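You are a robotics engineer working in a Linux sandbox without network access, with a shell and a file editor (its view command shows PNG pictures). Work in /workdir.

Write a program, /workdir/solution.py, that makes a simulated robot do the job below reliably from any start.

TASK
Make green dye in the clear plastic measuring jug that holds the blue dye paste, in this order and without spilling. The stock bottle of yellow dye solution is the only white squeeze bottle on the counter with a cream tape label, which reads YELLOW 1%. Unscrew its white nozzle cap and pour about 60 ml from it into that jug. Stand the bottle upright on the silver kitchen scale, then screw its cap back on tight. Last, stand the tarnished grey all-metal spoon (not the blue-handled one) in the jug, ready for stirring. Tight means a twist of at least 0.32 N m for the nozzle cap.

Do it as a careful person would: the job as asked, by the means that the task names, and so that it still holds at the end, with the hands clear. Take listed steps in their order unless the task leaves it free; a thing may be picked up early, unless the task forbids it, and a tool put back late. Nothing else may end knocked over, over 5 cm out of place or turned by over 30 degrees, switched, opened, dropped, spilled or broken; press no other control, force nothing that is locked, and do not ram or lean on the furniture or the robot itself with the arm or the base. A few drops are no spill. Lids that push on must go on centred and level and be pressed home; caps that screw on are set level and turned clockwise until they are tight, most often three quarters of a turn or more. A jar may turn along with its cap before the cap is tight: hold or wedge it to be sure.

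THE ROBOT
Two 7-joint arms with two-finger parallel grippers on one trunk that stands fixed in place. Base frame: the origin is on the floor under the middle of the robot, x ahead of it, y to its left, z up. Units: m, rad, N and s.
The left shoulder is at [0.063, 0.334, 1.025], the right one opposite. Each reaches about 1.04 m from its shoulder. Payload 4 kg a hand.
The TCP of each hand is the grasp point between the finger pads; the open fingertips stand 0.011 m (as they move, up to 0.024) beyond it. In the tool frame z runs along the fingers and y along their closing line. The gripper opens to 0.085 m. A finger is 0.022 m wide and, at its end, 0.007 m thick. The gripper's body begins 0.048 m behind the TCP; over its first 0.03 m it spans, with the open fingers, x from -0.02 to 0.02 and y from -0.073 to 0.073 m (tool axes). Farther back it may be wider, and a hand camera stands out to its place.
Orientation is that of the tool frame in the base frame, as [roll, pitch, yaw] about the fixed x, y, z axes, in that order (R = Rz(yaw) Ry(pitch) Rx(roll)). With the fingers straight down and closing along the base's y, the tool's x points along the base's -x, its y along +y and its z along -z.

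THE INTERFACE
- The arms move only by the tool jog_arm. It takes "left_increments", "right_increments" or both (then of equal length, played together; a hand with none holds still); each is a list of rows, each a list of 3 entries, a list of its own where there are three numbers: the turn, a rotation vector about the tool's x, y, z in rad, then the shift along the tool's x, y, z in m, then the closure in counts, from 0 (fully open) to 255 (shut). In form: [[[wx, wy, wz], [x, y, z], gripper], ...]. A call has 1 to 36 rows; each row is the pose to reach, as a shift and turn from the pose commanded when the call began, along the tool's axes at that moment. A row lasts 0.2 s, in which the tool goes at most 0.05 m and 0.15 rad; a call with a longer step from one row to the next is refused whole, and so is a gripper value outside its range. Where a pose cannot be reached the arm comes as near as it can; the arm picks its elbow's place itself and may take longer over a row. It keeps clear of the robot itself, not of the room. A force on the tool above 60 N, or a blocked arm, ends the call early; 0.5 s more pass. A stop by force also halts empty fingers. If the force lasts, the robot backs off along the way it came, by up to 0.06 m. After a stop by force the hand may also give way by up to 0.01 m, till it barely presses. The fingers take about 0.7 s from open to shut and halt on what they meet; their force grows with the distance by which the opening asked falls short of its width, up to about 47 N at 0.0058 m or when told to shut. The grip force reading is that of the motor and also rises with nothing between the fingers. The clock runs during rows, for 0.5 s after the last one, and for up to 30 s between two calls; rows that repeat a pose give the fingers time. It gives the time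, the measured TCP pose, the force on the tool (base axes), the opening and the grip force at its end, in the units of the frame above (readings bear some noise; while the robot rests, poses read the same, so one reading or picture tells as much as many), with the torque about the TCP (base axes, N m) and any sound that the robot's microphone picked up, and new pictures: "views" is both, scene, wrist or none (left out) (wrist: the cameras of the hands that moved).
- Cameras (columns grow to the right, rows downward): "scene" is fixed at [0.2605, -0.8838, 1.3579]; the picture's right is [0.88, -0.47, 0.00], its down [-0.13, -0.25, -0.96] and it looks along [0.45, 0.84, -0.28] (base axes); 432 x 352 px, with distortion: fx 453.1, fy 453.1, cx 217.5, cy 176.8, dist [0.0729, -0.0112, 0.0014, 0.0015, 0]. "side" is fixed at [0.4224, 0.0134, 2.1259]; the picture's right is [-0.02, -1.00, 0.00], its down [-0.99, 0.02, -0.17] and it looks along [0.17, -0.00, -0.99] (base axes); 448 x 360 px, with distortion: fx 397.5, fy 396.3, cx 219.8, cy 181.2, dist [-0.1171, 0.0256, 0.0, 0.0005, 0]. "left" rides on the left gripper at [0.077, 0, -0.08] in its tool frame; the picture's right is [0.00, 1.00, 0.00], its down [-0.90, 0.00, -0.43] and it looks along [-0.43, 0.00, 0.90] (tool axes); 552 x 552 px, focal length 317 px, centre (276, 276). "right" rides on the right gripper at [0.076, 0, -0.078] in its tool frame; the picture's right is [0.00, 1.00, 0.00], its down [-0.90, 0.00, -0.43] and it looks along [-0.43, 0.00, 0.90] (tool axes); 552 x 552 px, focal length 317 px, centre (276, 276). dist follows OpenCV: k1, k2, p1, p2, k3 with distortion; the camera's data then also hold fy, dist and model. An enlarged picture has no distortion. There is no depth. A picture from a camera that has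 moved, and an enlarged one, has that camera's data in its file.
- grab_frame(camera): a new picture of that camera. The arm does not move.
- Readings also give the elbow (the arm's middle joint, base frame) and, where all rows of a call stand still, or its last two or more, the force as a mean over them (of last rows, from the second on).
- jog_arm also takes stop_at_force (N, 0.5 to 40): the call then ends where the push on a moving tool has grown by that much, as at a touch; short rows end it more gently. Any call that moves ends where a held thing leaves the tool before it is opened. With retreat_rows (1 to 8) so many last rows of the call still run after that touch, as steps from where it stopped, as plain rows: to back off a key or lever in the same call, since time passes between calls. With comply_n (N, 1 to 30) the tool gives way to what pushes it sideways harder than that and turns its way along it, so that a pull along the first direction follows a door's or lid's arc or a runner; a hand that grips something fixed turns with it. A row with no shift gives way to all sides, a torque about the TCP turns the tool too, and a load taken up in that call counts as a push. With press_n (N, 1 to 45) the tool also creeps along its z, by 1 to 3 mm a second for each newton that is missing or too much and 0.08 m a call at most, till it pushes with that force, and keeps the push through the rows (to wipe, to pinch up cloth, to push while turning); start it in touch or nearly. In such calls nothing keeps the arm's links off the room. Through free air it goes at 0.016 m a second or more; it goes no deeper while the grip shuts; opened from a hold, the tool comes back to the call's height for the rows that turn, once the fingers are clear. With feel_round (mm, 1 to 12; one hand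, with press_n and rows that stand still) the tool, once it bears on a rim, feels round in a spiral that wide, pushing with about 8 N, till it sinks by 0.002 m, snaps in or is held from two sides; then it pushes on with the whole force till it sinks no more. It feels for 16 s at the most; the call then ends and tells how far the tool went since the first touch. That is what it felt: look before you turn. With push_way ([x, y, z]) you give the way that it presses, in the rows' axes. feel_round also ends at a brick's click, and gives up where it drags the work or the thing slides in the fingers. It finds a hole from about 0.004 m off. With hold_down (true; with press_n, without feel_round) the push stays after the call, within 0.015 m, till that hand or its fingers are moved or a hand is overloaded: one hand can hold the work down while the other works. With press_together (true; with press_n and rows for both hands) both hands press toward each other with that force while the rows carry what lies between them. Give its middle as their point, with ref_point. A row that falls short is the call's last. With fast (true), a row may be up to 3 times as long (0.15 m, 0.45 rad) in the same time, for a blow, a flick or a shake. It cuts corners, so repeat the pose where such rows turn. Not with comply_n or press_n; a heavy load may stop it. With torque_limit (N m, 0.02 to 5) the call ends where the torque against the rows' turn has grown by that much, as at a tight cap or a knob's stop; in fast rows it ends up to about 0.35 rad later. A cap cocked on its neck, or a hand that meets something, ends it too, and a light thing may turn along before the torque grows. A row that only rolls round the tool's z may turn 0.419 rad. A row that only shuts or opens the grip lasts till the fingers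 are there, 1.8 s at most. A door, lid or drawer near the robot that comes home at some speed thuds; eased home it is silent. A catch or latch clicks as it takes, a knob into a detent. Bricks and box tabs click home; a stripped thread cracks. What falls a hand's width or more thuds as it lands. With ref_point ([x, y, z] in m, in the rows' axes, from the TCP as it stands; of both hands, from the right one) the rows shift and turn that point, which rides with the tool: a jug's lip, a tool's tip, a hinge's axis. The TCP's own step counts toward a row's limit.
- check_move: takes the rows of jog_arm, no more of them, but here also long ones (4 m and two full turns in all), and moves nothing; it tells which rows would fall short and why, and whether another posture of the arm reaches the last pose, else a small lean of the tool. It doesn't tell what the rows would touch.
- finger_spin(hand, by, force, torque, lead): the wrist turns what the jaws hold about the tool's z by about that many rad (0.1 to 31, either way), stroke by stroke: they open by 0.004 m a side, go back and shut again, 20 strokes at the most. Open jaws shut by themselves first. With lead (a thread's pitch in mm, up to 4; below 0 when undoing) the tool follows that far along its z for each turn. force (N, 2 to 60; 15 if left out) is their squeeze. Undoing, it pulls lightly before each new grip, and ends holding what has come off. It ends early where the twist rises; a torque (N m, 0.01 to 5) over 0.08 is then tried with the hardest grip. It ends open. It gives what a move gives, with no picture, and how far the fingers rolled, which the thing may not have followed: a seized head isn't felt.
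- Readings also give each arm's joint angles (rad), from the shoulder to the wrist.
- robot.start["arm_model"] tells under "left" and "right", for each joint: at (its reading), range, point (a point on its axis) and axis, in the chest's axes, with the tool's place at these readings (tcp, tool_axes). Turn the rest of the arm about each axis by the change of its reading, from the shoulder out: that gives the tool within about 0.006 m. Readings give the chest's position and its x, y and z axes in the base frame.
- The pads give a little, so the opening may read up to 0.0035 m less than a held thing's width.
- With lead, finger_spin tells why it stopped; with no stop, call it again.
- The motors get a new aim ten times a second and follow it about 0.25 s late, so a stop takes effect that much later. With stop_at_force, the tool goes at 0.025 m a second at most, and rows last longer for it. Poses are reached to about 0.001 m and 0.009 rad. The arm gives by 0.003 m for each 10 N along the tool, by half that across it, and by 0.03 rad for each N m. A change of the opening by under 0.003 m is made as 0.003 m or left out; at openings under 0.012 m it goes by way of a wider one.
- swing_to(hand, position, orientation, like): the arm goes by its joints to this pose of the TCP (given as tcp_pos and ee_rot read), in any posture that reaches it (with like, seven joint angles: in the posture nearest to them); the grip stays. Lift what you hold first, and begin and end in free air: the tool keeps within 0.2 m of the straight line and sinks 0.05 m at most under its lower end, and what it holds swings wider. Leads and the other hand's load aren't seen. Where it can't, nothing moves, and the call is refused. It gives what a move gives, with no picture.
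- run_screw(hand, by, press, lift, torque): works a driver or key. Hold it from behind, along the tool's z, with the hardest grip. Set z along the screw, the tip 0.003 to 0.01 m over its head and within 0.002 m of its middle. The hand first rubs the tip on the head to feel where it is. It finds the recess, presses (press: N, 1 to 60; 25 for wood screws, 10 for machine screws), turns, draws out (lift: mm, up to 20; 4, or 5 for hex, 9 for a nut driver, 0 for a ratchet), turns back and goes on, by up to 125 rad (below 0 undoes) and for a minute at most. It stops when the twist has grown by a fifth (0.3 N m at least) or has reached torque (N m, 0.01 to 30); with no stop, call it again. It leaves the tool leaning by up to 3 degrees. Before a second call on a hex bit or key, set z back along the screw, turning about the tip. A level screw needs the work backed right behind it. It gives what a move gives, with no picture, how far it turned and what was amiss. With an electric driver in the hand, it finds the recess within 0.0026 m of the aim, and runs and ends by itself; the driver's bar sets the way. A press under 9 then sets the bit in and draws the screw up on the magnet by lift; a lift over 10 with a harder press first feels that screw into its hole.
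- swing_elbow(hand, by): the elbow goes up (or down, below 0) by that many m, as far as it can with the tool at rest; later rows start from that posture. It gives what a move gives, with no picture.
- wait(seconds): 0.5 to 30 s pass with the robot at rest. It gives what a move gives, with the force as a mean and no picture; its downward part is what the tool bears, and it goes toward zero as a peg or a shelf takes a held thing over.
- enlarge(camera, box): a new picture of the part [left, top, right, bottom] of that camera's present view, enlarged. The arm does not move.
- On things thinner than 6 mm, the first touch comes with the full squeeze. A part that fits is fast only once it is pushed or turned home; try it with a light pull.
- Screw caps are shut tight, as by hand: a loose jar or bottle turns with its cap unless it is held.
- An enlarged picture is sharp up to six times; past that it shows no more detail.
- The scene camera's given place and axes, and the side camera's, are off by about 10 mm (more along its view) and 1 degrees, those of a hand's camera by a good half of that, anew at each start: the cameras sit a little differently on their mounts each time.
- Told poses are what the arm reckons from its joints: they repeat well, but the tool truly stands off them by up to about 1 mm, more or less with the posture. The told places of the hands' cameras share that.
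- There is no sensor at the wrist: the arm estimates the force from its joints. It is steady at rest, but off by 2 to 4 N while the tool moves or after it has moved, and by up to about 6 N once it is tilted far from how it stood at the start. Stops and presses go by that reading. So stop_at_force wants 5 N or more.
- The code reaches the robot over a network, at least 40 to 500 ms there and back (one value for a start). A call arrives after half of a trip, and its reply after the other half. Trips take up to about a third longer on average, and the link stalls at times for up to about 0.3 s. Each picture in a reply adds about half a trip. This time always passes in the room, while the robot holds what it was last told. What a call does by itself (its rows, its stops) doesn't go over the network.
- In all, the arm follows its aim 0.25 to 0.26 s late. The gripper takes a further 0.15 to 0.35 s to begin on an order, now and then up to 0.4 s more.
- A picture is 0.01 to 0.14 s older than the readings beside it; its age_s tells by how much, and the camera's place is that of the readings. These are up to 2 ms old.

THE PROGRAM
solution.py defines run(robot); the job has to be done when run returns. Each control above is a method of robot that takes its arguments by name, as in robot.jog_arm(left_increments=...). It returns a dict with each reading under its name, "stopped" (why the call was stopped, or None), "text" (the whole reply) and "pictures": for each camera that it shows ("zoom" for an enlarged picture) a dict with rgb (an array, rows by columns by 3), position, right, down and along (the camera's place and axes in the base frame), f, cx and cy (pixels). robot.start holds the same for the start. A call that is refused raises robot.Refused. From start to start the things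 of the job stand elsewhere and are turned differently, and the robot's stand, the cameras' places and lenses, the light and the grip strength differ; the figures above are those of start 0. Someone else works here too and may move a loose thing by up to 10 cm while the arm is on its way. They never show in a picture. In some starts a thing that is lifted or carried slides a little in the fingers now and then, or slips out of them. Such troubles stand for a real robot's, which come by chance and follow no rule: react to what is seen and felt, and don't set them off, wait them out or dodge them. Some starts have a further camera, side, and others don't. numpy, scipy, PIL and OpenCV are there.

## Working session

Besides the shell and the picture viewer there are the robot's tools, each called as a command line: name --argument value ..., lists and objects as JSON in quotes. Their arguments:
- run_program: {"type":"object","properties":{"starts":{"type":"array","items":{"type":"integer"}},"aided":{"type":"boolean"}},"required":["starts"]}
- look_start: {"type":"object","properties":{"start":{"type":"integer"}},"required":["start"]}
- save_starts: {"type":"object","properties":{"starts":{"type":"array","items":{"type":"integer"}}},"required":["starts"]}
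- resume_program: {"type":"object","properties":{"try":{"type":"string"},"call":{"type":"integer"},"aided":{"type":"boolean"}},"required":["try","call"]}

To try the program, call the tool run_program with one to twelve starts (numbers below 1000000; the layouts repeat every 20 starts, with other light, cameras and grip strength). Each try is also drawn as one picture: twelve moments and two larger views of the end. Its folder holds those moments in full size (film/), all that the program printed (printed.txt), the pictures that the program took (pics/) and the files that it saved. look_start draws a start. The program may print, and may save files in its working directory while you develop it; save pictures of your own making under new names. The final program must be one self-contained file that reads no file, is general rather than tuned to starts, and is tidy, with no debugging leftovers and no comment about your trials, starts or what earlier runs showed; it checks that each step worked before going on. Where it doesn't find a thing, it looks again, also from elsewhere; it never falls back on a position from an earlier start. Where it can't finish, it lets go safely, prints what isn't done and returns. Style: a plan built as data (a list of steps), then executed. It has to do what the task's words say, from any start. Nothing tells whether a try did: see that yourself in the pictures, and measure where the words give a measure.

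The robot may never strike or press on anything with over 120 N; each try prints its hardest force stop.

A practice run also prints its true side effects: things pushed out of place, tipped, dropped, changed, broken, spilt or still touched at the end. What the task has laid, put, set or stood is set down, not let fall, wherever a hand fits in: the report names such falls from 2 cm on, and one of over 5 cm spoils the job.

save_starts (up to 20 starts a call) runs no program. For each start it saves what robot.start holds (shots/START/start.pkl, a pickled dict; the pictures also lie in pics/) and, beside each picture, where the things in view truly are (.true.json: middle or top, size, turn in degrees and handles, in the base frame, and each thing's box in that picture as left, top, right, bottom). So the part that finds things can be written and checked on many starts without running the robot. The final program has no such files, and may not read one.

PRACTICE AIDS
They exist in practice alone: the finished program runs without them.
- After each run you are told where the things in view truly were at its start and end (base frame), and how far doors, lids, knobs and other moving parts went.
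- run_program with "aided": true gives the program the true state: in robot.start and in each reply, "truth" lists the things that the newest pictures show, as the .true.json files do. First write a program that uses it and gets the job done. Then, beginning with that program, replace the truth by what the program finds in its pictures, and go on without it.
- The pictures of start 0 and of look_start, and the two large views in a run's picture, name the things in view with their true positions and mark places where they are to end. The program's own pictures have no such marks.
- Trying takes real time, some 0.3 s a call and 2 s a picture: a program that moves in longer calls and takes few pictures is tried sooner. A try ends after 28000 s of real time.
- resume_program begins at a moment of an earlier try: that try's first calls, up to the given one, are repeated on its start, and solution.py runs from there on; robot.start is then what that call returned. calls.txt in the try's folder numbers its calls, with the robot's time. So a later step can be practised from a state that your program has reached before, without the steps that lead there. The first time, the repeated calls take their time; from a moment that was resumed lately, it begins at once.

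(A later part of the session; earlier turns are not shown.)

View /tmp/m1.png

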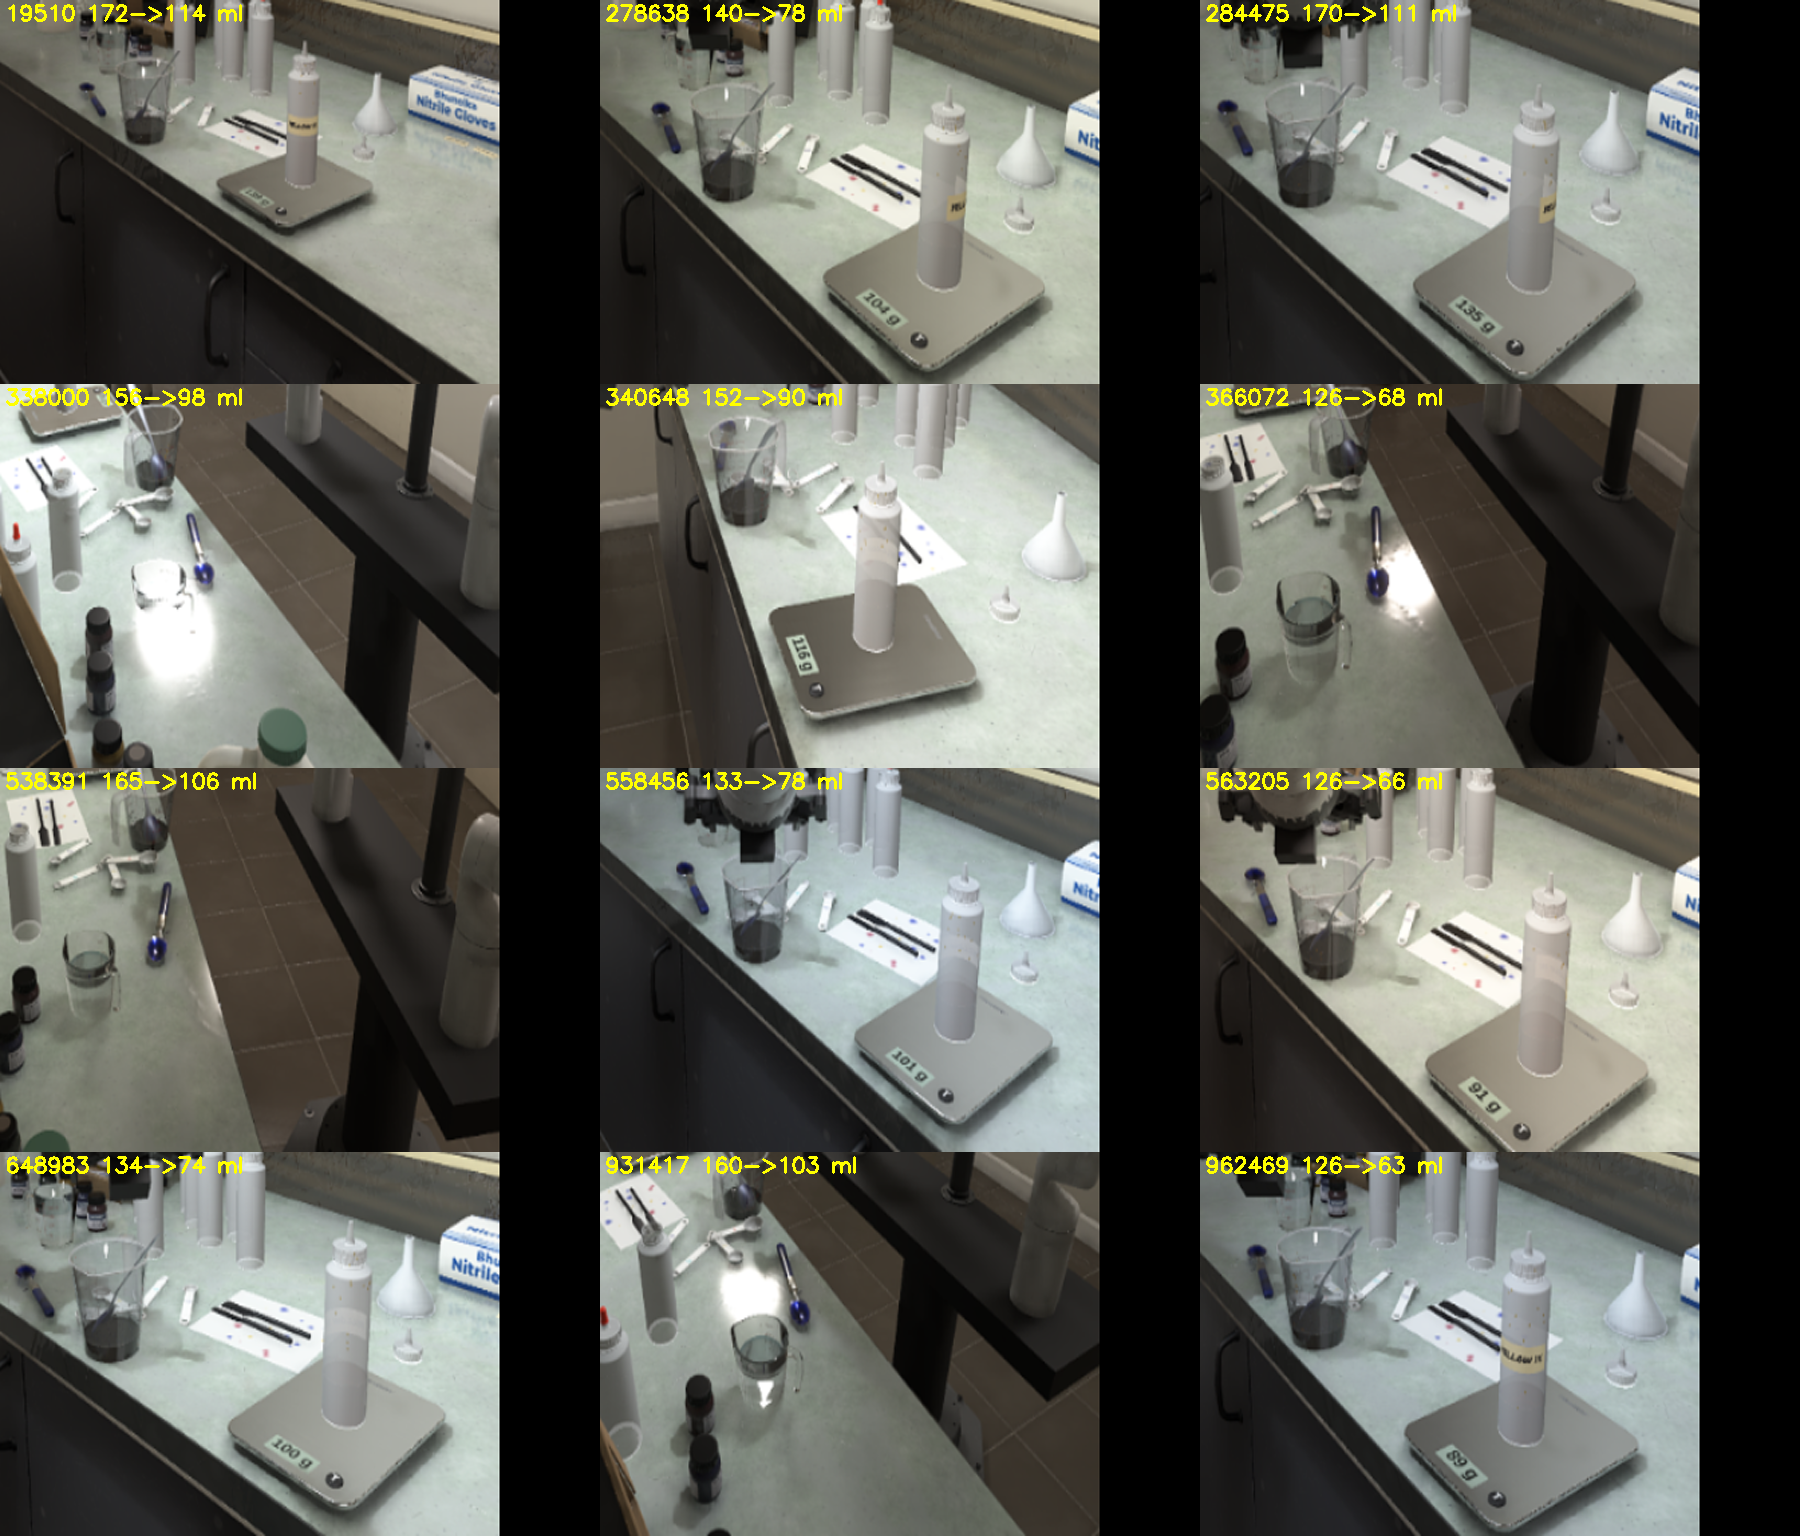

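View /tmp/m2.png

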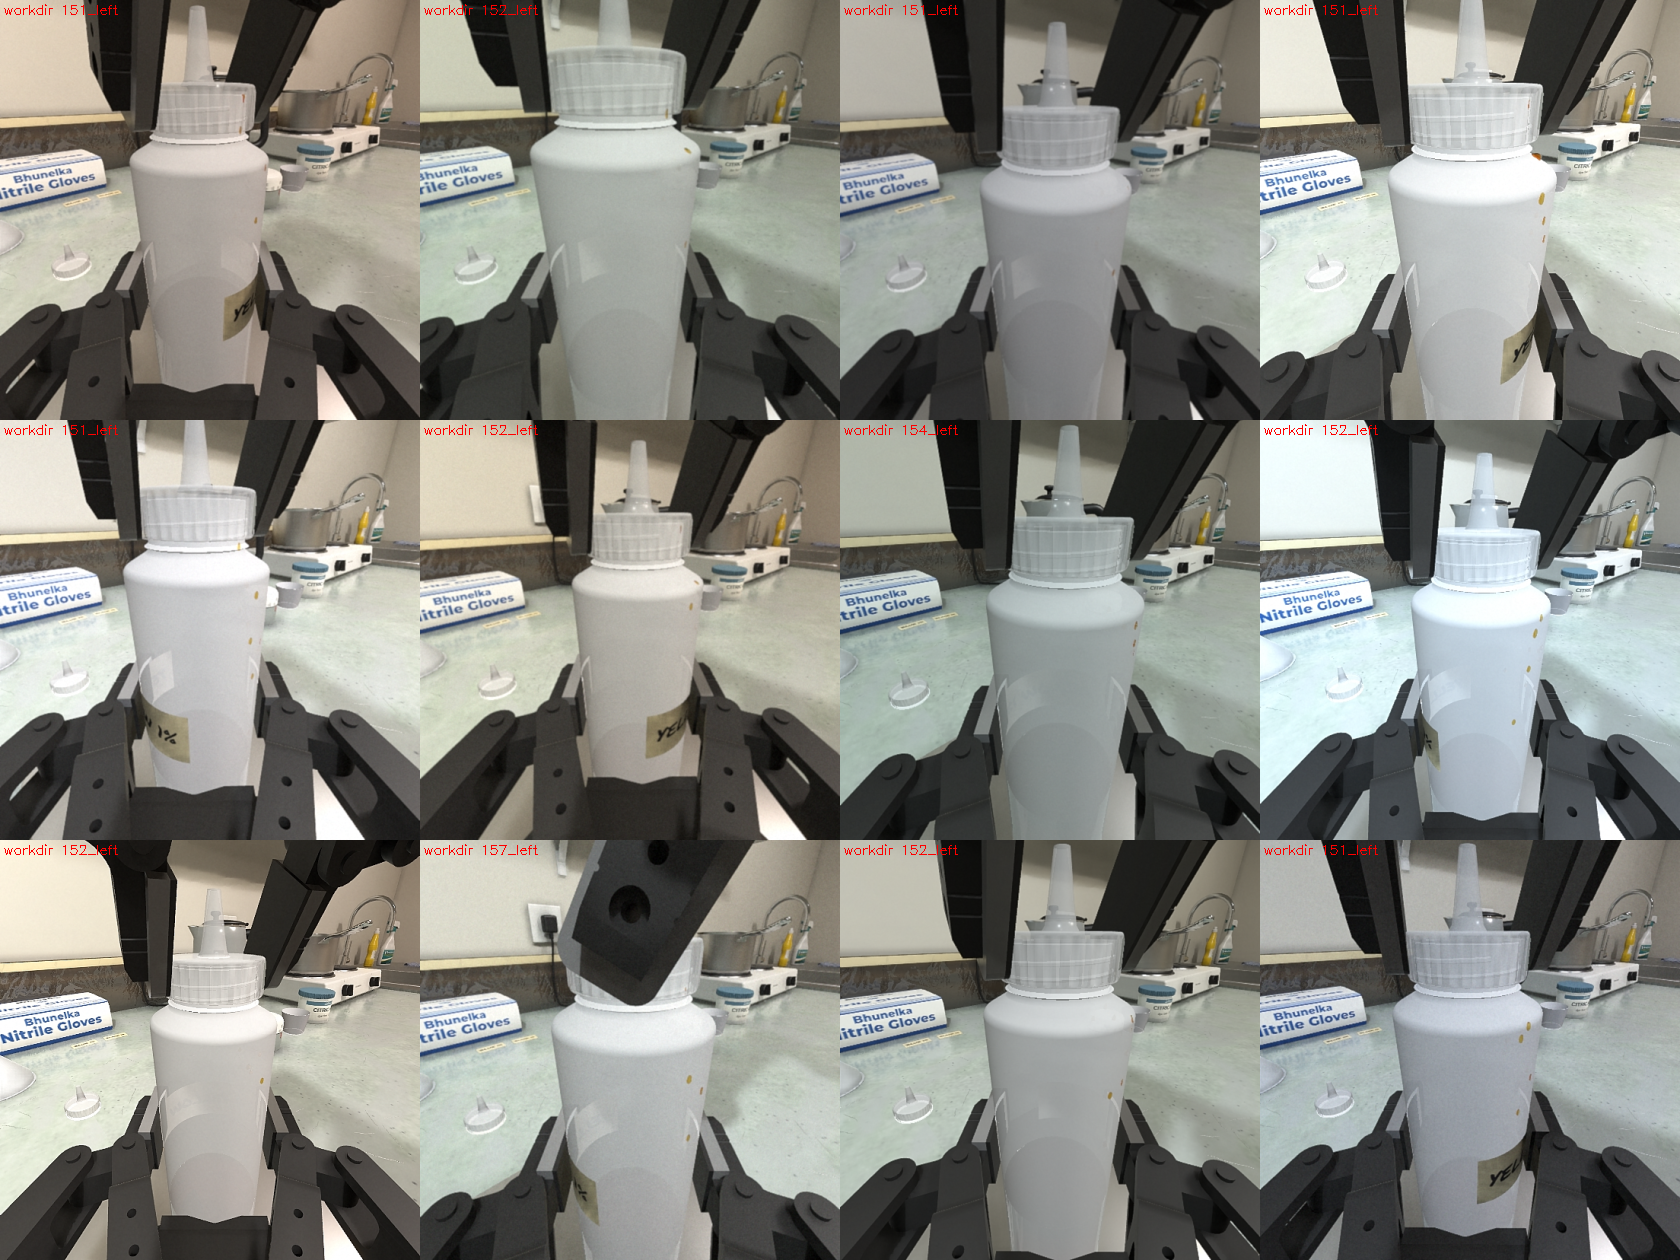

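run_program --starts '[845441,802664,573582,983227,534506,574479,180753,209594,203256,163405,313009,941357]'

```text
start 845441: the program ran to its end; ended at 396 s after 178 calls; force stops 0; side effects: none; picture: runs/041_start845441/film.png
truly, at the start (base frame, m): dye stock bottle middle [0.77, -0.11, 0.981], turned -79.0 degrees; plastic measuring jug middle [0.665, 0.039, 0.956], turned -149.0 degrees; kitchen scale pan top [0.748, -0.3, 0.918], turned -90.0 degrees; tarnished spoon middle [0.66, 0.428, 0.904], turned -90.0 degrees; mixing jug top [0.65, 0.03, 0.904], turned -149.0 degrees; nozzle cap middle [0.769, -0.11, 1.068], turned -79.0 degrees
truly, at the end (base frame, m): dye stock bottle middle [0.738, -0.299, 0.999], turned -133.0 degrees; plastic measuring jug middle [0.665, 0.039, 0.956], turned -149.0 degrees; kitchen scale pan top [0.748, -0.3, 0.918], turned -90.0 degrees; tarnished spoon middle [0.655, 0.009, 0.979], turned 104.0 degrees; mixing jug top [0.65, 0.03, 0.904], turned -149.0 degrees; nozzle cap middle [0.738, -0.299, 1.086], turned -42.0 degrees; kitchen scale tare button middle [0.644, -0.355, 0.919], slid to -0.0 (shut 0.0, open 0.002); ringed tablespoon measure middle [0.698, 0.094, 0.905], turned 166.0 degrees; blue-handled spoon middle [0.662, 0.255, 0.906], turned 73.0 degrees; kitchen scale middle [0.73, -0.3, 0.909], turned -90.0 degrees; teaspoon measure middle [0.732, 0.115, 0.902], turned 97.0 degrees; spoon ring middle [0.753, 0.092, 0.912], turned to -0.0 degrees (shut -40.0, open 40.0); eighth-teaspoon measure middle [0.803, 0.11, 0.903], turned to -0.0 degrees (shut -70.0, open 70.0); half-teaspoon measure middle [0.811, 0.037, 0.902], turned 40.0 degrees
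truly, parts that move: kitchen scale tare button slides from 0 (shut) to 2 (open) mm: -0 at the start, -0 to -0 on the way, -0 at the end; dial turns from 0 (shut) to 355 (open) degrees: 0 at the start, 0 to 0 on the way, 0 at the end; spoon ring turns from -40 (shut) to 40 (open) degrees: -0 at the start, -0 to -0 on the way, -0 at the end; eighth-teaspoon measure turns from -70 (shut) to 70 (open) degrees: -0 at the start, -0 to -0 on the way, -0 at the end
find the bottle, jug, scale and spoon
take hold of the stock bottle
unscrew its cap
pour 60 ml into the jug
the bottle held 165 ml and now holds 106 ml
stand the bottle on the scale
screw its cap on tight
let go of the bottle
pick up the grey spoon
stand the spoon in the jug
take the hands clear
done, with about 58 ml poured

start 802664: the program ran to its end; ended at 435 s after 165 calls; force stops 0; side effects: none; picture: runs/041_start802664/film.png
truly, at the start (base frame, m): dye stock bottle middle [0.59, -0.154, 0.981], turned 150.0 degrees; plastic measuring jug middle [0.565, -0.011, 0.956], turned -149.0 degrees; kitchen scale pan top [0.648, -0.35, 0.918], turned -90.0 degrees; tarnished spoon middle [0.526, 0.515, 0.904], turned -94.0 degrees; mixing jug top [0.55, -0.02, 0.904], turned -149.0 degrees; nozzle cap middle [0.59, -0.154, 1.068], turned 150.0 degrees; blue-handled spoon middle [0.562, 0.205, 0.906], turned 73.0 degrees; ringed tablespoon measure middle [0.598, 0.044, 0.905], turned 166.0 degrees; teaspoon measure middle [0.632, 0.065, 0.902], turned 97.0 degrees; kitchen scale tare button middle [0.544, -0.405, 0.919], slid to -0.0 (shut 0.0, open 0.002)
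truly, at the end (base frame, m): dye stock bottle middle [0.637, -0.353, 0.999], turned 91.0 degrees; plastic measuring jug middle [0.565, -0.011, 0.956], turned -149.0 degrees; kitchen scale pan top [0.648, -0.35, 0.918], turned -90.0 degrees; tarnished spoon middle [0.554, -0.042, 0.979], turned 106.0 degrees; mixing jug top [0.55, -0.02, 0.904], turned -149.0 degrees; nozzle cap middle [0.637, -0.353, 1.086], turned 158.0 degrees; ringed tablespoon measure middle [0.598, 0.044, 0.905], turned 166.0 degrees; blue-handled spoon middle [0.562, 0.205, 0.906], turned 73.0 degrees; teaspoon measure middle [0.632, 0.065, 0.902], turned 97.0 degrees; spoon ring middle [0.653, 0.042, 0.912], turned to -0.0 degrees (shut -40.0, open 40.0); kitchen scale tare button middle [0.544, -0.405, 0.919], slid to -0.0 (shut 0.0, open 0.002); eighth-teaspoon measure middle [0.703, 0.06, 0.903], turned to -0.0 degrees (shut -70.0, open 70.0); kitchen scale middle [0.63, -0.35, 0.909], turned -90.0 degrees; half-teaspoon measure middle [0.711, -0.013, 0.902], turned 40.0 degrees; squeeze bottle middle [0.801, 0.181, 0.981], turned -70.0 degrees; glass measuring cup middle [0.694, 0.362, 0.943], turned -50.0 degrees
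truly, parts that move: kitchen scale tare button slides from 0 (shut) to 2 (open) mm: -0 at the start, -0 to -0 on the way, -0 at the end; dial turns from 0 (shut) to 355 (open) degrees: 0 at the start, 0 to 0 on the way, 0 at the end; spoon ring turns from -40 (shut) to 40 (open) degrees: -0 at the start, -0 to -0 on the way, -0 at the end; eighth-teaspoon measure turns from -70 (shut) to 70 (open) degrees: -0 at the start, -0 to -0 on the way, -0 at the end
find the bottle, jug, scale and spoon
take hold of the stock bottle
unscrew its cap
pour 60 ml into the jug
the bottle held 133 ml and now holds 73 ml
stand the bottle on the scale
screw its cap on tight
let go of the bottle
pick up the grey spoon
stand the spoon in the jug
take the hands clear
done, with about 60 ml poured

start 573582: the program ran to its end; ended at 420 s after 163 calls; force stops 0; side effects: none; picture: runs/041_start573582/film.png
truly, at the start (base frame, m): dye stock bottle middle [0.761, -0.251, 0.981], turned 115.0 degrees; plastic measuring jug middle [0.665, -0.061, 0.956], turned -149.0 degrees; kitchen scale pan top [0.748, -0.4, 0.918], turned -90.0 degrees; tarnished spoon middle [0.659, 0.404, 0.904], turned 89.0 degrees; mixing jug top [0.65, -0.07, 0.904], turned -149.0 degrees; blue-handled spoon middle [0.662, 0.155, 0.906], turned 73.0 degrees; ringed tablespoon measure middle [0.698, -0.006, 0.905], turned 166.0 degrees
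truly, at the end (base frame, m): dye stock bottle middle [0.739, -0.4, 0.999], turned 80.0 degrees; plastic measuring jug middle [0.665, -0.061, 0.956], turned -149.0 degrees; kitchen scale pan top [0.748, -0.4, 0.918], turned -90.0 degrees; tarnished spoon middle [0.655, -0.091, 0.979], turned 104.0 degrees; mixing jug top [0.65, -0.07, 0.904], turned -149.0 degrees; nozzle cap middle [0.739, -0.4, 1.086], turned 129.0 degrees; blue-handled spoon middle [0.662, 0.155, 0.906], turned 73.0 degrees; kitchen scale tare button middle [0.644, -0.455, 0.919], slid to -0.0 (shut 0.0, open 0.002); ringed tablespoon measure middle [0.698, -0.006, 0.905], turned 166.0 degrees; teaspoon measure middle [0.732, 0.015, 0.902], turned 97.0 degrees; kitchen scale middle [0.73, -0.4, 0.909], turned -90.0 degrees; spoon ring middle [0.753, -0.008, 0.912], turned to -0.0 degrees (shut -40.0, open 40.0); eighth-teaspoon measure middle [0.803, 0.01, 0.903], turned to -0.0 degrees (shut -70.0, open 70.0)
truly, parts that move: kitchen scale tare button slides from 0 (shut) to 2 (open) mm: -0 at the start, -0 to -0 on the way, -0 at the end; dial turns from 0 (shut) to 355 (open) degrees: 0 at the start, 0 to 0 on the way, 0 at the end; eighth-teaspoon measure turns from -70 (shut) to 70 (open) degrees: -0 at the start, -0 to -0 on the way, -0 at the end; spoon ring turns from -40 (shut) to 40 (open) degrees: -0 at the start, -0 to -0 on the way, -0 at the end
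find the bottle, jug, scale and spoon
take hold of the stock bottle
unscrew its cap
pour 60 ml into the jug
the bottle held 152 ml and now holds 92 ml
stand the bottle on the scale
screw its cap on tight
let go of the bottle
pick up the grey spoon
stand the spoon in the jug
take the hands clear
done, with about 59 ml poured

start 983227: the program ran to its end; ended at 385 s after 169 calls; force stops 0; side effects: none; picture: runs/041_start983227/film.png
truly, at the start (base frame, m): dye stock bottle middle [0.583, -0.156, 0.981], turned -46.0 degrees; plastic measuring jug middle [0.615, -0.011, 0.956], turned -149.0 degrees; kitchen scale pan top [0.698, -0.35, 0.918], turned -90.0 degrees; tarnished spoon middle [0.61, 0.378, 0.904], turned -90.0 degrees; mixing jug top [0.6, -0.02, 0.904], turned -149.0 degrees; nozzle cap middle [0.583, -0.156, 1.068], turned -46.0 degrees; blue-handled spoon middle [0.612, 0.205, 0.906], turned 73.0 degrees; ringed tablespoon measure middle [0.648, 0.044, 0.905], turned 166.0 degrees; teaspoon measure middle [0.682, 0.065, 0.902], turned 97.0 degrees
truly, at the end (base frame, m): dye stock bottle middle [0.69, -0.351, 0.999], turned -88.0 degrees; plastic measuring jug middle [0.615, -0.011, 0.956], turned -149.0 degrees; kitchen scale pan top [0.698, -0.35, 0.918], turned -90.0 degrees; tarnished spoon middle [0.605, -0.041, 0.979], turned 103.0 degrees; mixing jug top [0.6, -0.02, 0.904], turned -149.0 degrees; nozzle cap middle [0.69, -0.351, 1.086], turned -43.0 degrees; ringed tablespoon measure middle [0.648, 0.044, 0.905], turned 166.0 degrees; blue-handled spoon middle [0.612, 0.205, 0.906], turned 73.0 degrees; kitchen scale tare button middle [0.594, -0.405, 0.919], slid to -0.0 (shut 0.0, open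 0.002); teaspoon measure middle [0.682, 0.065, 0.902], turned 97.0 degrees; spoon ring middle [0.703, 0.042, 0.912], turned to -0.0 degrees (shut -40.0, open 40.0); kitchen scale middle [0.68, -0.35, 0.909], turned -90.0 degrees; eighth-teaspoon measure middle [0.753, 0.06, 0.903], turned to -0.0 degrees (shut -70.0, open 70.0); half-teaspoon measure middle [0.761, -0.013, 0.902], turned 40.0 degrees; squeeze bottle middle [0.851, 0.181, 0.981], turned -70.0 degrees; glass measuring cup middle [0.744, 0.362, 0.943], turned -50.0 degrees
truly, parts that move: kitchen scale tare button slides from 0 (shut) to 2 (open) mm: -0 at the start, -0 to -0 on the way, -0 at the end; dial turns from 0 (shut) to 355 (open) degrees: 0 at the start, 0 to 0 on the way, 0 at the end; spoon ring turns from -40 (shut) to 40 (open) degrees: -0 at the start, -0 to -0 on the way, -0 at the end; eighth-teaspoon measure turns from -70 (shut) to 70 (open) degrees: -0 at the start, -0 to -0 on the way, -0 at the end
find the bottle, jug, scale and spoon
take hold of the stock bottle
unscrew its cap
pour 60 ml into the jug
the bottle held 160 ml and now holds 99 ml
stand the bottle on the scale
screw its cap on tight
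let go of the bottle
pick up the grey spoon
stand the spoon in the jug
take the hands clear
done, with about 62 ml poured

start 534506: the program ran to its end; ended at 351 s after 163 calls; force stops 0; side effects: none; picture: runs/041_start534506/film.png
truly, at the start (base frame, m): dye stock bottle middle [0.674, -0.155, 0.981], turned -23.0 degrees; plastic measuring jug middle [0.615, 0.039, 0.956], turned -149.0 degrees; kitchen scale pan top [0.698, -0.3, 0.918], turned -90.0 degrees; tarnished spoon middle [0.61, 0.428, 0.904], turned -90.0 degrees; mixing jug top [0.6, 0.03, 0.904], turned -149.0 degrees; ringed tablespoon measure middle [0.648, 0.094, 0.905], turned 166.0 degrees; blue-handled spoon middle [0.612, 0.255, 0.906], turned 73.0 degrees; nozzle cap middle [0.674, -0.155, 1.068], turned -23.0 degrees
truly, at the end (base frame, m): dye stock bottle middle [0.69, -0.302, 0.999], turned -58.0 degrees; plastic measuring jug middle [0.615, 0.039, 0.956], turned -149.0 degrees; kitchen scale pan top [0.698, -0.3, 0.918], turned -90.0 degrees; tarnished spoon middle [0.607, 0.006, 0.98], turned 105.0 degrees; mixing jug top [0.6, 0.03, 0.904], turned -149.0 degrees; nozzle cap middle [0.69, -0.302, 1.086], turned -14.0 degrees; ringed tablespoon measure middle [0.648, 0.094, 0.905], turned 166.0 degrees; kitchen scale tare button middle [0.594, -0.355, 0.919], slid to -0.0 (shut 0.0, open 0.002); blue-handled spoon middle [0.612, 0.255, 0.906], turned 73.0 degrees; teaspoon measure middle [0.682, 0.115, 0.902], turned 97.0 degrees; spoon ring middle [0.703, 0.092, 0.912], turned to -0.0 degrees (shut -40.0, open 40.0); kitchen scale middle [0.68, -0.3, 0.909], turned -90.0 degrees; eighth-teaspoon measure middle [0.753, 0.11, 0.903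], turned to -0.0 degrees (shut -70.0, open 70.0); half-teaspoon measure middle [0.761, 0.037, 0.902], turned 40.0 degrees; squeeze bottle middle [0.851, 0.231, 0.981], turned -70.0 degrees
truly, parts that move: kitchen scale tare button slides from 0 (shut) to 2 (open) mm: -0 at the start, -0 to -0 on the way, -0 at the end; dial turns from 0 (shut) to 355 (open) degrees: 0 at the start, 0 to 0 on the way, 0 at the end; spoon ring turns from -40 (shut) to 40 (open) degrees: -0 at the start, -0 to -0 on the way, -0 at the end; eighth-teaspoon measure turns from -70 (shut) to 70 (open) degrees: -0 at the start, -0 to -0 on the way, -0 at the end
find the bottle, jug, scale and spoon
take hold of the stock bottle
unscrew its cap
pour 60 ml into the jug
the bottle held 131 ml and now holds 76 ml
stand the bottle on the scale
screw its cap on tight
let go of the bottle
pick up the grey spoon
stand the spoon in the jug
take the hands clear
done, with about 56 ml poured

start 574479: the program ran to its end; ended at 368 s after 163 calls; force stops 0; side effects: none; picture: runs/041_start574479/film.png
truly, at the start (base frame, m): dye stock bottle middle [0.745, -0.202, 0.981], turned 91.0 degrees; plastic measuring jug middle [0.665, -0.061, 0.956], turned -149.0 degrees; kitchen scale pan top [0.748, -0.4, 0.918], turned -90.0 degrees; tarnished spoon middle [0.66, 0.328, 0.904], turned -90.0 degrees; mixing jug top [0.65, -0.07, 0.904], turned -149.0 degrees; blue-handled spoon middle [0.662, 0.155, 0.906], turned 73.0 degrees
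truly, at the end (base frame, m): dye stock bottle middle [0.738, -0.402, 0.999], turned 32.0 degrees; plastic measuring jug middle [0.665, -0.061, 0.956], turned -149.0 degrees; kitchen scale pan top [0.748, -0.4, 0.918], turned -90.0 degrees; tarnished spoon middle [0.655, -0.091, 0.979], turned 104.0 degrees; mixing jug top [0.65, -0.07, 0.904], turned -149.0 degrees; nozzle cap middle [0.738, -0.402, 1.086], turned 103.0 degrees; blue-handled spoon middle [0.662, 0.155, 0.906], turned 73.0 degrees; kitchen scale tare button middle [0.644, -0.455, 0.919], slid to -0.0 (shut 0.0, open 0.002); ringed tablespoon measure middle [0.698, -0.006, 0.905], turned 166.0 degrees; teaspoon measure middle [0.732, 0.015, 0.902], turned 97.0 degrees; kitchen scale middle [0.73, -0.4, 0.909], turned -90.0 degrees; spoon ring middle [0.753, -0.008, 0.912], turned to -0.0 degrees (shut -40.0, open 40.0); eighth-teaspoon measure middle [0.803, 0.01, 0.903], turned to -0.0 degrees (shut -70.0, open 70.0); glass measuring cup middle [0.794, 0.312, 0.943], turned -50.0 degrees
truly, parts that move: kitchen scale tare button slides from 0 (shut) to 2 (open) mm: -0 at the start, -0 to -0 on the way, -0 at the end; dial turns from 0 (shut) to 355 (open) degrees: 0 at the start, 0 to 0 on the way, 0 at the end; eighth-teaspoon measure turns from -70 (shut) to 70 (open) degrees: -0 at the start, -0 to -0 on the way, -0 at the end; spoon ring turns from -40 (shut) to 40 (open) degrees: -0 at the start, -0 to -0 on the way, -0 at the end
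find the bottle, jug, scale and spoon
take hold of the stock bottle
unscrew its cap
pour 60 ml into the jug
the bottle held 134 ml and now holds 79 ml
stand the bottle on the scale
screw its cap on tight
let go of the bottle
pick up the grey spoon
stand the spoon in the jug
take the hands clear
done, with about 54 ml poured

start 180753: the program ran to its end; ended at 358 s after 163 calls; force stops 0; side effects: none; picture: runs/041_start180753/film.png
truly, at the start (base frame, m): dye stock bottle middle [0.722, -0.159, 0.981], turned -14.0 degrees; plastic measuring jug middle [0.615, -0.011, 0.956], turned -149.0 degrees; kitchen scale pan top [0.698, -0.35, 0.918], turned -90.0 degrees; tarnished spoon middle [0.599, 0.425, 0.904], turned -112.0 degrees; mixing jug top [0.6, -0.02, 0.904], turned -149.0 degrees; ringed tablespoon measure middle [0.648, 0.044, 0.905], turned 166.0 degrees; blue-handled spoon middle [0.612, 0.205, 0.906], turned 73.0 degrees; nozzle cap middle [0.721, -0.159, 1.068], turned -14.0 degrees
truly, at the end (base frame, m): dye stock bottle middle [0.688, -0.35, 0.999], turned -66.0 degrees; plastic measuring jug middle [0.615, -0.011, 0.956], turned -149.0 degrees; kitchen scale pan top [0.698, -0.35, 0.918], turned -90.0 degrees; tarnished spoon middle [0.605, -0.041, 0.979], turned 105.0 degrees; mixing jug top [0.6, -0.02, 0.904], turned -149.0 degrees; nozzle cap middle [0.688, -0.35, 1.086], turned 6.0 degrees; ringed tablespoon measure middle [0.648, 0.044, 0.905], turned 166.0 degrees; blue-handled spoon middle [0.612, 0.205, 0.906], turned 73.0 degrees; kitchen scale tare button middle [0.594, -0.405, 0.919], slid to -0.0 (shut 0.0, open 0.002); teaspoon measure middle [0.682, 0.065, 0.902], turned 97.0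 degrees; spoon ring middle [0.703, 0.042, 0.912], turned to -0.0 degrees (shut -40.0, open 40.0); kitchen scale middle [0.68, -0.35, 0.909], turned -90.0 degrees; eighth-teaspoon measure middle [0.753, 0.06, 0.903], turned to -0.0 degrees (shut -70.0, open 70.0); half-teaspoon measure middle [0.761, -0.013, 0.902], turned 40.0 degrees; squeeze bottle middle [0.851, 0.181, 0.981], turned -70.0 degrees; glass measuring cup middle [0.744, 0.362, 0.943], turned -50.0 degrees
truly, parts that move: kitchen scale tare button slides from 0 (shut) to 2 (open) mm: -0 at the start, -0 to -0 on the way, -0 at the end; dial turns from 0 (shut) to 355 (open) degrees: 0 at the start, 0 to 0 on the way, 0 at the end; spoon ring turns from -40 (shut) to 40 (open) degrees: -0 at the start, -0 to -0 on the way, -0 at the end; eighth-teaspoon measure turns from -70 (shut) to 70 (open) degrees: -0 at the start, -0 to -0 on the way, -0 at the end
find the bottle, jug, scale and spoon
take hold of the stock bottle
unscrew its cap
pour 60 ml into the jug
the bottle held 164 ml and now holds 103 ml
stand the bottle on the scale
screw its cap on tight
let go of the bottle
pick up the grey spoon
stand the spoon in the jug
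take the hands clear
done, with about 60 ml poured

start 209594: the program ran to its end; ended at 397 s after 163 calls; force stops 0; side effects: none; picture: runs/041_start209594/film.png
truly, at the start (base frame, m): dye stock bottle middle [0.63, -0.207, 0.981], turned -15.0 degrees; plastic measuring jug middle [0.615, -0.011, 0.956], turned -149.0 degrees; kitchen scale pan top [0.698, -0.35, 0.918], turned -90.0 degrees; tarnished spoon middle [0.594, 0.477, 0.904], turned 95.0 degrees; mixing jug top [0.6, -0.02, 0.904], turned -149.0 degrees; blue-handled spoon middle [0.612, 0.205, 0.906], turned 73.0 degrees; ringed tablespoon measure middle [0.648, 0.044, 0.905], turned 166.0 degrees; nozzle cap middle [0.63, -0.207, 1.068], turned -15.0 degrees
truly, at the end (base frame, m): dye stock bottle middle [0.686, -0.347, 0.999], turned -57.0 degrees; plastic measuring jug middle [0.615, -0.011, 0.956], turned -149.0 degrees; kitchen scale pan top [0.698, -0.35, 0.918], turned -90.0 degrees; tarnished spoon middle [0.606, -0.041, 0.979], turned 106.0 degrees; mixing jug top [0.6, -0.02, 0.904], turned -149.0 degrees; nozzle cap middle [0.686, -0.347, 1.086], turned -10.0 degrees; ringed tablespoon measure middle [0.648, 0.044, 0.905], turned 166.0 degrees; blue-handled spoon middle [0.612, 0.205, 0.906], turned 73.0 degrees; kitchen scale tare button middle [0.594, -0.405, 0.919], slid to -0.0 (shut 0.0, open 0.002); teaspoon measure middle [0.682, 0.065, 0.902], turned 97.0 degrees; spoon ring middle [0.703, 0.042, 0.912], turned to -0.0 degrees (shut -40.0, open 40.0); kitchen scale middle [0.68, -0.35, 0.909], turned -90.0 degrees; eighth-teaspoon measure middle [0.753, 0.06, 0.903], turned to -0.0 degrees (shut -70.0, open 70.0); half-teaspoon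 measure middle [0.761, -0.013, 0.902], turned 40.0 degrees; squeeze bottle middle [0.851, 0.181, 0.981], turned -70.0 degrees; glass measuring cup middle [0.744, 0.362, 0.943], turned -50.0 degrees
truly, parts that move: dial turns from 0 (shut) to 355 (open) degrees: 0 at the start, 0 to 0 on the way, 0 at the end; kitchen scale tare button slides from 0 (shut) to 2 (open) mm: -0 at the start, -0 to -0 on the way, -0 at the end; spoon ring turns from -40 (shut) to 40 (open) degrees: -0 at the start, -0 to -0 on the way, -0 at the end; eighth-teaspoon measure turns from -70 (shut) to 70 (open) degrees: -0 at the start, -0 to -0 on the way, -0 at the end
find the bottle, jug, scale and spoon
take hold of the stock bottle
unscrew its cap
pour 60 ml into the jug
the bottle held 154 ml and now holds 92 ml
stand the bottle on the scale
screw its cap on tight
let go of the bottle
pick up the grey spoon
stand the spoon in the jug
take the hands clear
done, with about 62 ml poured

start 203256: the program ran to its end; ended at 357 s after 169 calls; force stops 0; side effects: none; picture: runs/041_start203256/film.png
truly, at the start (base frame, m): dye stock bottle middle [0.665, -0.163, 0.981], turned 173.0 degrees; plastic measuring jug middle [0.665, -0.011, 0.956], turned -149.0 degrees; kitchen scale pan top [0.748, -0.35, 0.918], turned -90.0 degrees; tarnished spoon middle [0.66, 0.378, 0.904], turned -90.0 degrees; mixing jug top [0.65, -0.02, 0.904], turned -149.0 degrees; nozzle cap middle [0.665, -0.163, 1.068], turned 173.0 degrees; blue-handled spoon middle [0.662, 0.205, 0.906], turned 73.0 degrees
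truly, at the end (base frame, m): dye stock bottle middle [0.737, -0.349, 0.999], turned 122.0 degrees; plastic measuring jug middle [0.665, -0.011, 0.956], turned -149.0 degrees; kitchen scale pan top [0.748, -0.35, 0.918], turned -90.0 degrees; tarnished spoon middle [0.656, -0.041, 0.979], turned 103.0 degrees; mixing jug top [0.65, -0.02, 0.904], turned -149.0 degrees; nozzle cap middle [0.737, -0.349, 1.086], turned -176.0 degrees; blue-handled spoon middle [0.662, 0.205, 0.906], turned 73.0 degrees; ringed tablespoon measure middle [0.698, 0.044, 0.905], turned 166.0 degrees; kitchen scale tare button middle [0.644, -0.405, 0.919], slid to -0.0 (shut 0.0, open 0.002); teaspoon measure middle [0.732, 0.065, 0.902], turned 97.0 degrees; kitchen scale middle [0.73, -0.35, 0.909], turned -90.0 degrees; spoon ring middle [0.753, 0.042, 0.912], turned to -0.0 degrees (shut -40.0, open 40.0); eighth-teaspoon measure middle [0.803, 0.06, 0.903], turned to -0.0 degrees (shut -70.0, open 70.0); half-teaspoon measure middle [0.811, -0.013, 0.902], turned 40.0 degrees
truly, parts that move: kitchen scale tare button slides from 0 (shut) to 2 (open) mm: -0 at the start, -0 to -0 on the way, -0 at the end; dial turns from 0 (shut) to 355 (open) degrees: 0 at the start, 0 to 0 on the way, 0 at the end; eighth-teaspoon measure turns from -70 (shut) to 70 (open) degrees: -0 at the start, -0 to -0 on the way, -0 at the end; spoon ring turns from -40 (shut) to 40 (open) degrees: -0 at the start, -0 to -0 on the way, -0 at the end
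find the bottle, jug, scale and spoon
take hold of the stock bottle
unscrew its cap
pour 60 ml into the jug
the bottle held 171 ml and now holds 112 ml
stand the bottle on the scale
screw its cap on tight
let go of the bottle
pick up the grey spoon
stand the spoon in the jug
take the hands clear
done, with about 59 ml poured

start 163405: the program ran to its end; ended at 380 s after 163 calls; force stops 0; side effects: none; picture: runs/041_start163405/film.png
truly, at the start (base frame, m): dye stock bottle middle [0.707, -0.204, 0.981], turned 115.0 degrees; plastic measuring jug middle [0.665, -0.011, 0.956], turned -149.0 degrees; kitchen scale pan top [0.748, -0.35, 0.918], turned -90.0 degrees; tarnished spoon middle [0.66, 0.378, 0.904], turned -90.0 degrees; mixing jug top [0.65, -0.02, 0.904], turned -149.0 degrees; nozzle cap middle [0.707, -0.204, 1.068], turned 115.0 degrees; blue-handled spoon middle [0.662, 0.205, 0.906], turned 73.0 degrees
truly, at the end (base frame, m): dye stock bottle middle [0.737, -0.349, 0.999], turned 82.0 degrees; plastic measuring jug middle [0.665, -0.011, 0.956], turned -149.0 degrees; kitchen scale pan top [0.748, -0.35, 0.918], turned -90.0 degrees; tarnished spoon middle [0.655, -0.041, 0.979], turned 104.0 degrees; mixing jug top [0.65, -0.02, 0.904], turned -149.0 degrees; nozzle cap middle [0.737, -0.349, 1.086], turned 129.0 degrees; blue-handled spoon middle [0.662, 0.205, 0.906], turned 73.0 degrees; ringed tablespoon measure middle [0.698, 0.044, 0.905], turned 166.0 degrees; kitchen scale tare button middle [0.644, -0.405, 0.919], slid to -0.0 (shut 0.0, open 0.002); teaspoon measure middle [0.732, 0.065, 0.902], turned 97.0 degrees; kitchen scale middle [0.73, -0.35, 0.909], turned -90.0 degrees;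 spoon ring middle [0.753, 0.042, 0.912], turned to -0.0 degrees (shut -40.0, open 40.0); eighth-teaspoon measure middle [0.803, 0.06, 0.903], turned to -0.0 degrees (shut -70.0, open 70.0); half-teaspoon measure middle [0.811, -0.013, 0.902], turned 40.0 degrees
truly, parts that move: kitchen scale tare button slides from 0 (shut) to 2 (open) mm: -0 at the start, -0 to -0 on the way, -0 at the end; dial turns from 0 (shut) to 355 (open) degrees: 0 at the start, 0 to 0 on the way, 0 at the end; eighth-teaspoon measure turns from -70 (shut) to 70 (open) degrees: -0 at the start, -0 to -0 on the way, -0 at the end; spoon ring turns from -40 (shut) to 40 (open) degrees: -0 at the start, -0 to -0 on the way, -0 at the end
find the bottle, jug, scale and spoon
take hold of the stock bottle
unscrew its cap
pour 60 ml into the jug
the bottle held 172 ml and now holds 112 ml
stand the bottle on the scale
screw its cap on tight
let go of the bottle
pick up the grey spoon
stand the spoon in the jug
take the hands clear
done, with about 60 ml poured

start 313009: the program ran to its end; ended at 345 s after 163 calls; force stops 0; side effects: none; picture: runs/041_start313009/film.png
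truly, at the start (base frame, m): dye stock bottle middle [0.586, -0.207, 0.981], turned -16.0 degrees; plastic measuring jug middle [0.615, -0.011, 0.956], turned -149.0 degrees; kitchen scale pan top [0.698, -0.35, 0.918], turned -90.0 degrees; tarnished spoon middle [0.592, 0.442, 0.904], turned -85.0 degrees; mixing jug top [0.6, -0.02, 0.904], turned -149.0 degrees; nozzle cap middle [0.586, -0.207, 1.068], turned -16.0 degrees; ringed tablespoon measure middle [0.648, 0.044, 0.905], turned 166.0 degrees; blue-handled spoon middle [0.612, 0.205, 0.906], turned 73.0 degrees; teaspoon measure middle [0.682, 0.065, 0.902], turned 97.0 degrees
truly, at the end (base frame, m): dye stock bottle middle [0.688, -0.349, 0.999], turned -57.0 degrees; plastic measuring jug middle [0.615, -0.011, 0.956], turned -149.0 degrees; kitchen scale pan top [0.698, -0.35, 0.918], turned -90.0 degrees; tarnished spoon middle [0.605, -0.041, 0.979], turned 105.0 degrees; mixing jug top [0.6, -0.02, 0.904], turned -149.0 degrees; nozzle cap middle [0.688, -0.349, 1.086], turned 9.0 degrees; ringed tablespoon measure middle [0.648, 0.044, 0.905], turned 166.0 degrees; blue-handled spoon middle [0.612, 0.205, 0.906], turned 73.0 degrees; kitchen scale tare button middle [0.594, -0.405, 0.919], slid to -0.0 (shut 0.0, open 0.002); teaspoon measure middle [0.682, 0.065, 0.902], turned 97.0 degrees; spoon ring middle [0.703, 0.042, 0.912], turned to -0.0 degrees (shut -40.0, open 40.0); kitchen scale middle [0.68, -0.35, 0.909], turned -90.0 degrees; eighth-teaspoon measure middle [0.753, 0.06, 0.903], turned to -0.0 degrees (shut -70.0, open 70.0); half-teaspoon measure middle [0.761, -0.013, 0.902], turned 40.0 degrees; squeeze bottle middle [0.851, 0.181, 0.981], turned -70.0 degrees; glass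 measuring cup middle [0.744, 0.362, 0.943], turned -50.0 degrees
truly, parts that move: kitchen scale tare button slides from 0 (shut) to 2 (open) mm: -0 at the start, -0 to -0 on the way, -0 at the end; dial turns from 0 (shut) to 355 (open) degrees: 0 at the start, 0 to 0 on the way, 0 at the end; spoon ring turns from -40 (shut) to 40 (open) degrees: -0 at the start, -0 to -0 on the way, -0 at the end; eighth-teaspoon measure turns from -70 (shut) to 70 (open) degrees: -0 at the start, -0 to -0 on the way, -0 at the end
find the bottle, jug, scale and spoon
take hold of the stock bottle
unscrew its cap
pour 60 ml into the jug
the bottle held 146 ml and now holds 86 ml
stand the bottle on the scale
screw its cap on tight
let go of the bottle
pick up the grey spoon
stand the spoon in the jug
take the hands clear
done, with about 60 ml poured

start 941357: the program ran to its end; ended at 344 s after 163 calls; force stops 0; side effects: none; picture: runs/041_start941357/film.png
truly, at the start (base frame, m): dye stock bottle middle [0.724, -0.183, 0.981], turned 38.0 degrees; plastic measuring jug middle [0.615, -0.011, 0.956], turned -149.0 degrees; kitchen scale pan top [0.698, -0.35, 0.918], turned -90.0 degrees; tarnished spoon middle [0.622, 0.455, 0.904], turned 94.0 degrees; mixing jug top [0.6, -0.02, 0.904], turned -149.0 degrees; blue-handled spoon middle [0.612, 0.205, 0.906], turned 73.0 degrees
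truly, at the end (base frame, m): dye stock bottle middle [0.691, -0.353, 0.999], turned 3.0 degrees; plastic measuring jug middle [0.615, -0.011, 0.956], turned -149.0 degrees; kitchen scale pan top [0.698, -0.35, 0.918], turned -90.0 degrees; tarnished spoon middle [0.604, -0.041, 0.979], turned 105.0 degrees; mixing jug top [0.6, -0.02, 0.904], turned -149.0 degrees; nozzle cap middle [0.691, -0.353, 1.086], turned 56.0 degrees; ringed tablespoon measure middle [0.648, 0.044, 0.905], turned 166.0 degrees; blue-handled spoon middle [0.612, 0.205, 0.906], turned 73.0 degrees; kitchen scale tare button middle [0.594, -0.405, 0.919], slid to -0.0 (shut 0.0, open 0.002); teaspoon measure middle [0.682, 0.065, 0.902], turned 97.0 degrees; spoon ring middle [0.703, 0.042, 0.912], turned to -0.0 degrees (shut -40.0, open 40.0); kitchen scale middle [0.68, -0.35, 0.909], turned -90.0 degrees; eighth-teaspoon measure middle [0.753, 0.06, 0.903], turned to -0.0 degrees (shut -70.0, open 70.0); half-teaspoon measure middle [0.761, -0.013, 0.902], turned 40.0 degrees; squeeze bottle middle [0.851, 0.181, 0.981], turned -70.0 degrees; glass measuring cup middle [0.744, 0.362, 0.943], turned -50.0 degrees
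truly, parts that move: dial turns from 0 (shut) to 355 (open) degrees: 0 at the start, 0 to 0 on the way, 0 at the end; kitchen scale tare button slides from 0 (shut) to 2 (open) mm: -0 at the start, -0 to -0 on the way, -0 at the end; spoon ring turns from -40 (shut) to 40 (open) degrees: -0 at the start, -0 to -0 on the way, -0 at the end; eighth-teaspoon measure turns from -70 (shut) to 70 (open) degrees: -0 at the start, -0 to -0 on the way, -0 at the end
find the bottle, jug, scale and spoon
take hold of the stock bottle
unscrew its cap
pour 60 ml into the jug
the bottle held 156 ml and now holds 98 ml
stand the bottle on the scale
screw its cap on tight
let go of the bottle
pick up the grey spoon
stand the spoon in the jug
take the hands clear
done, with about 59 ml poured
```

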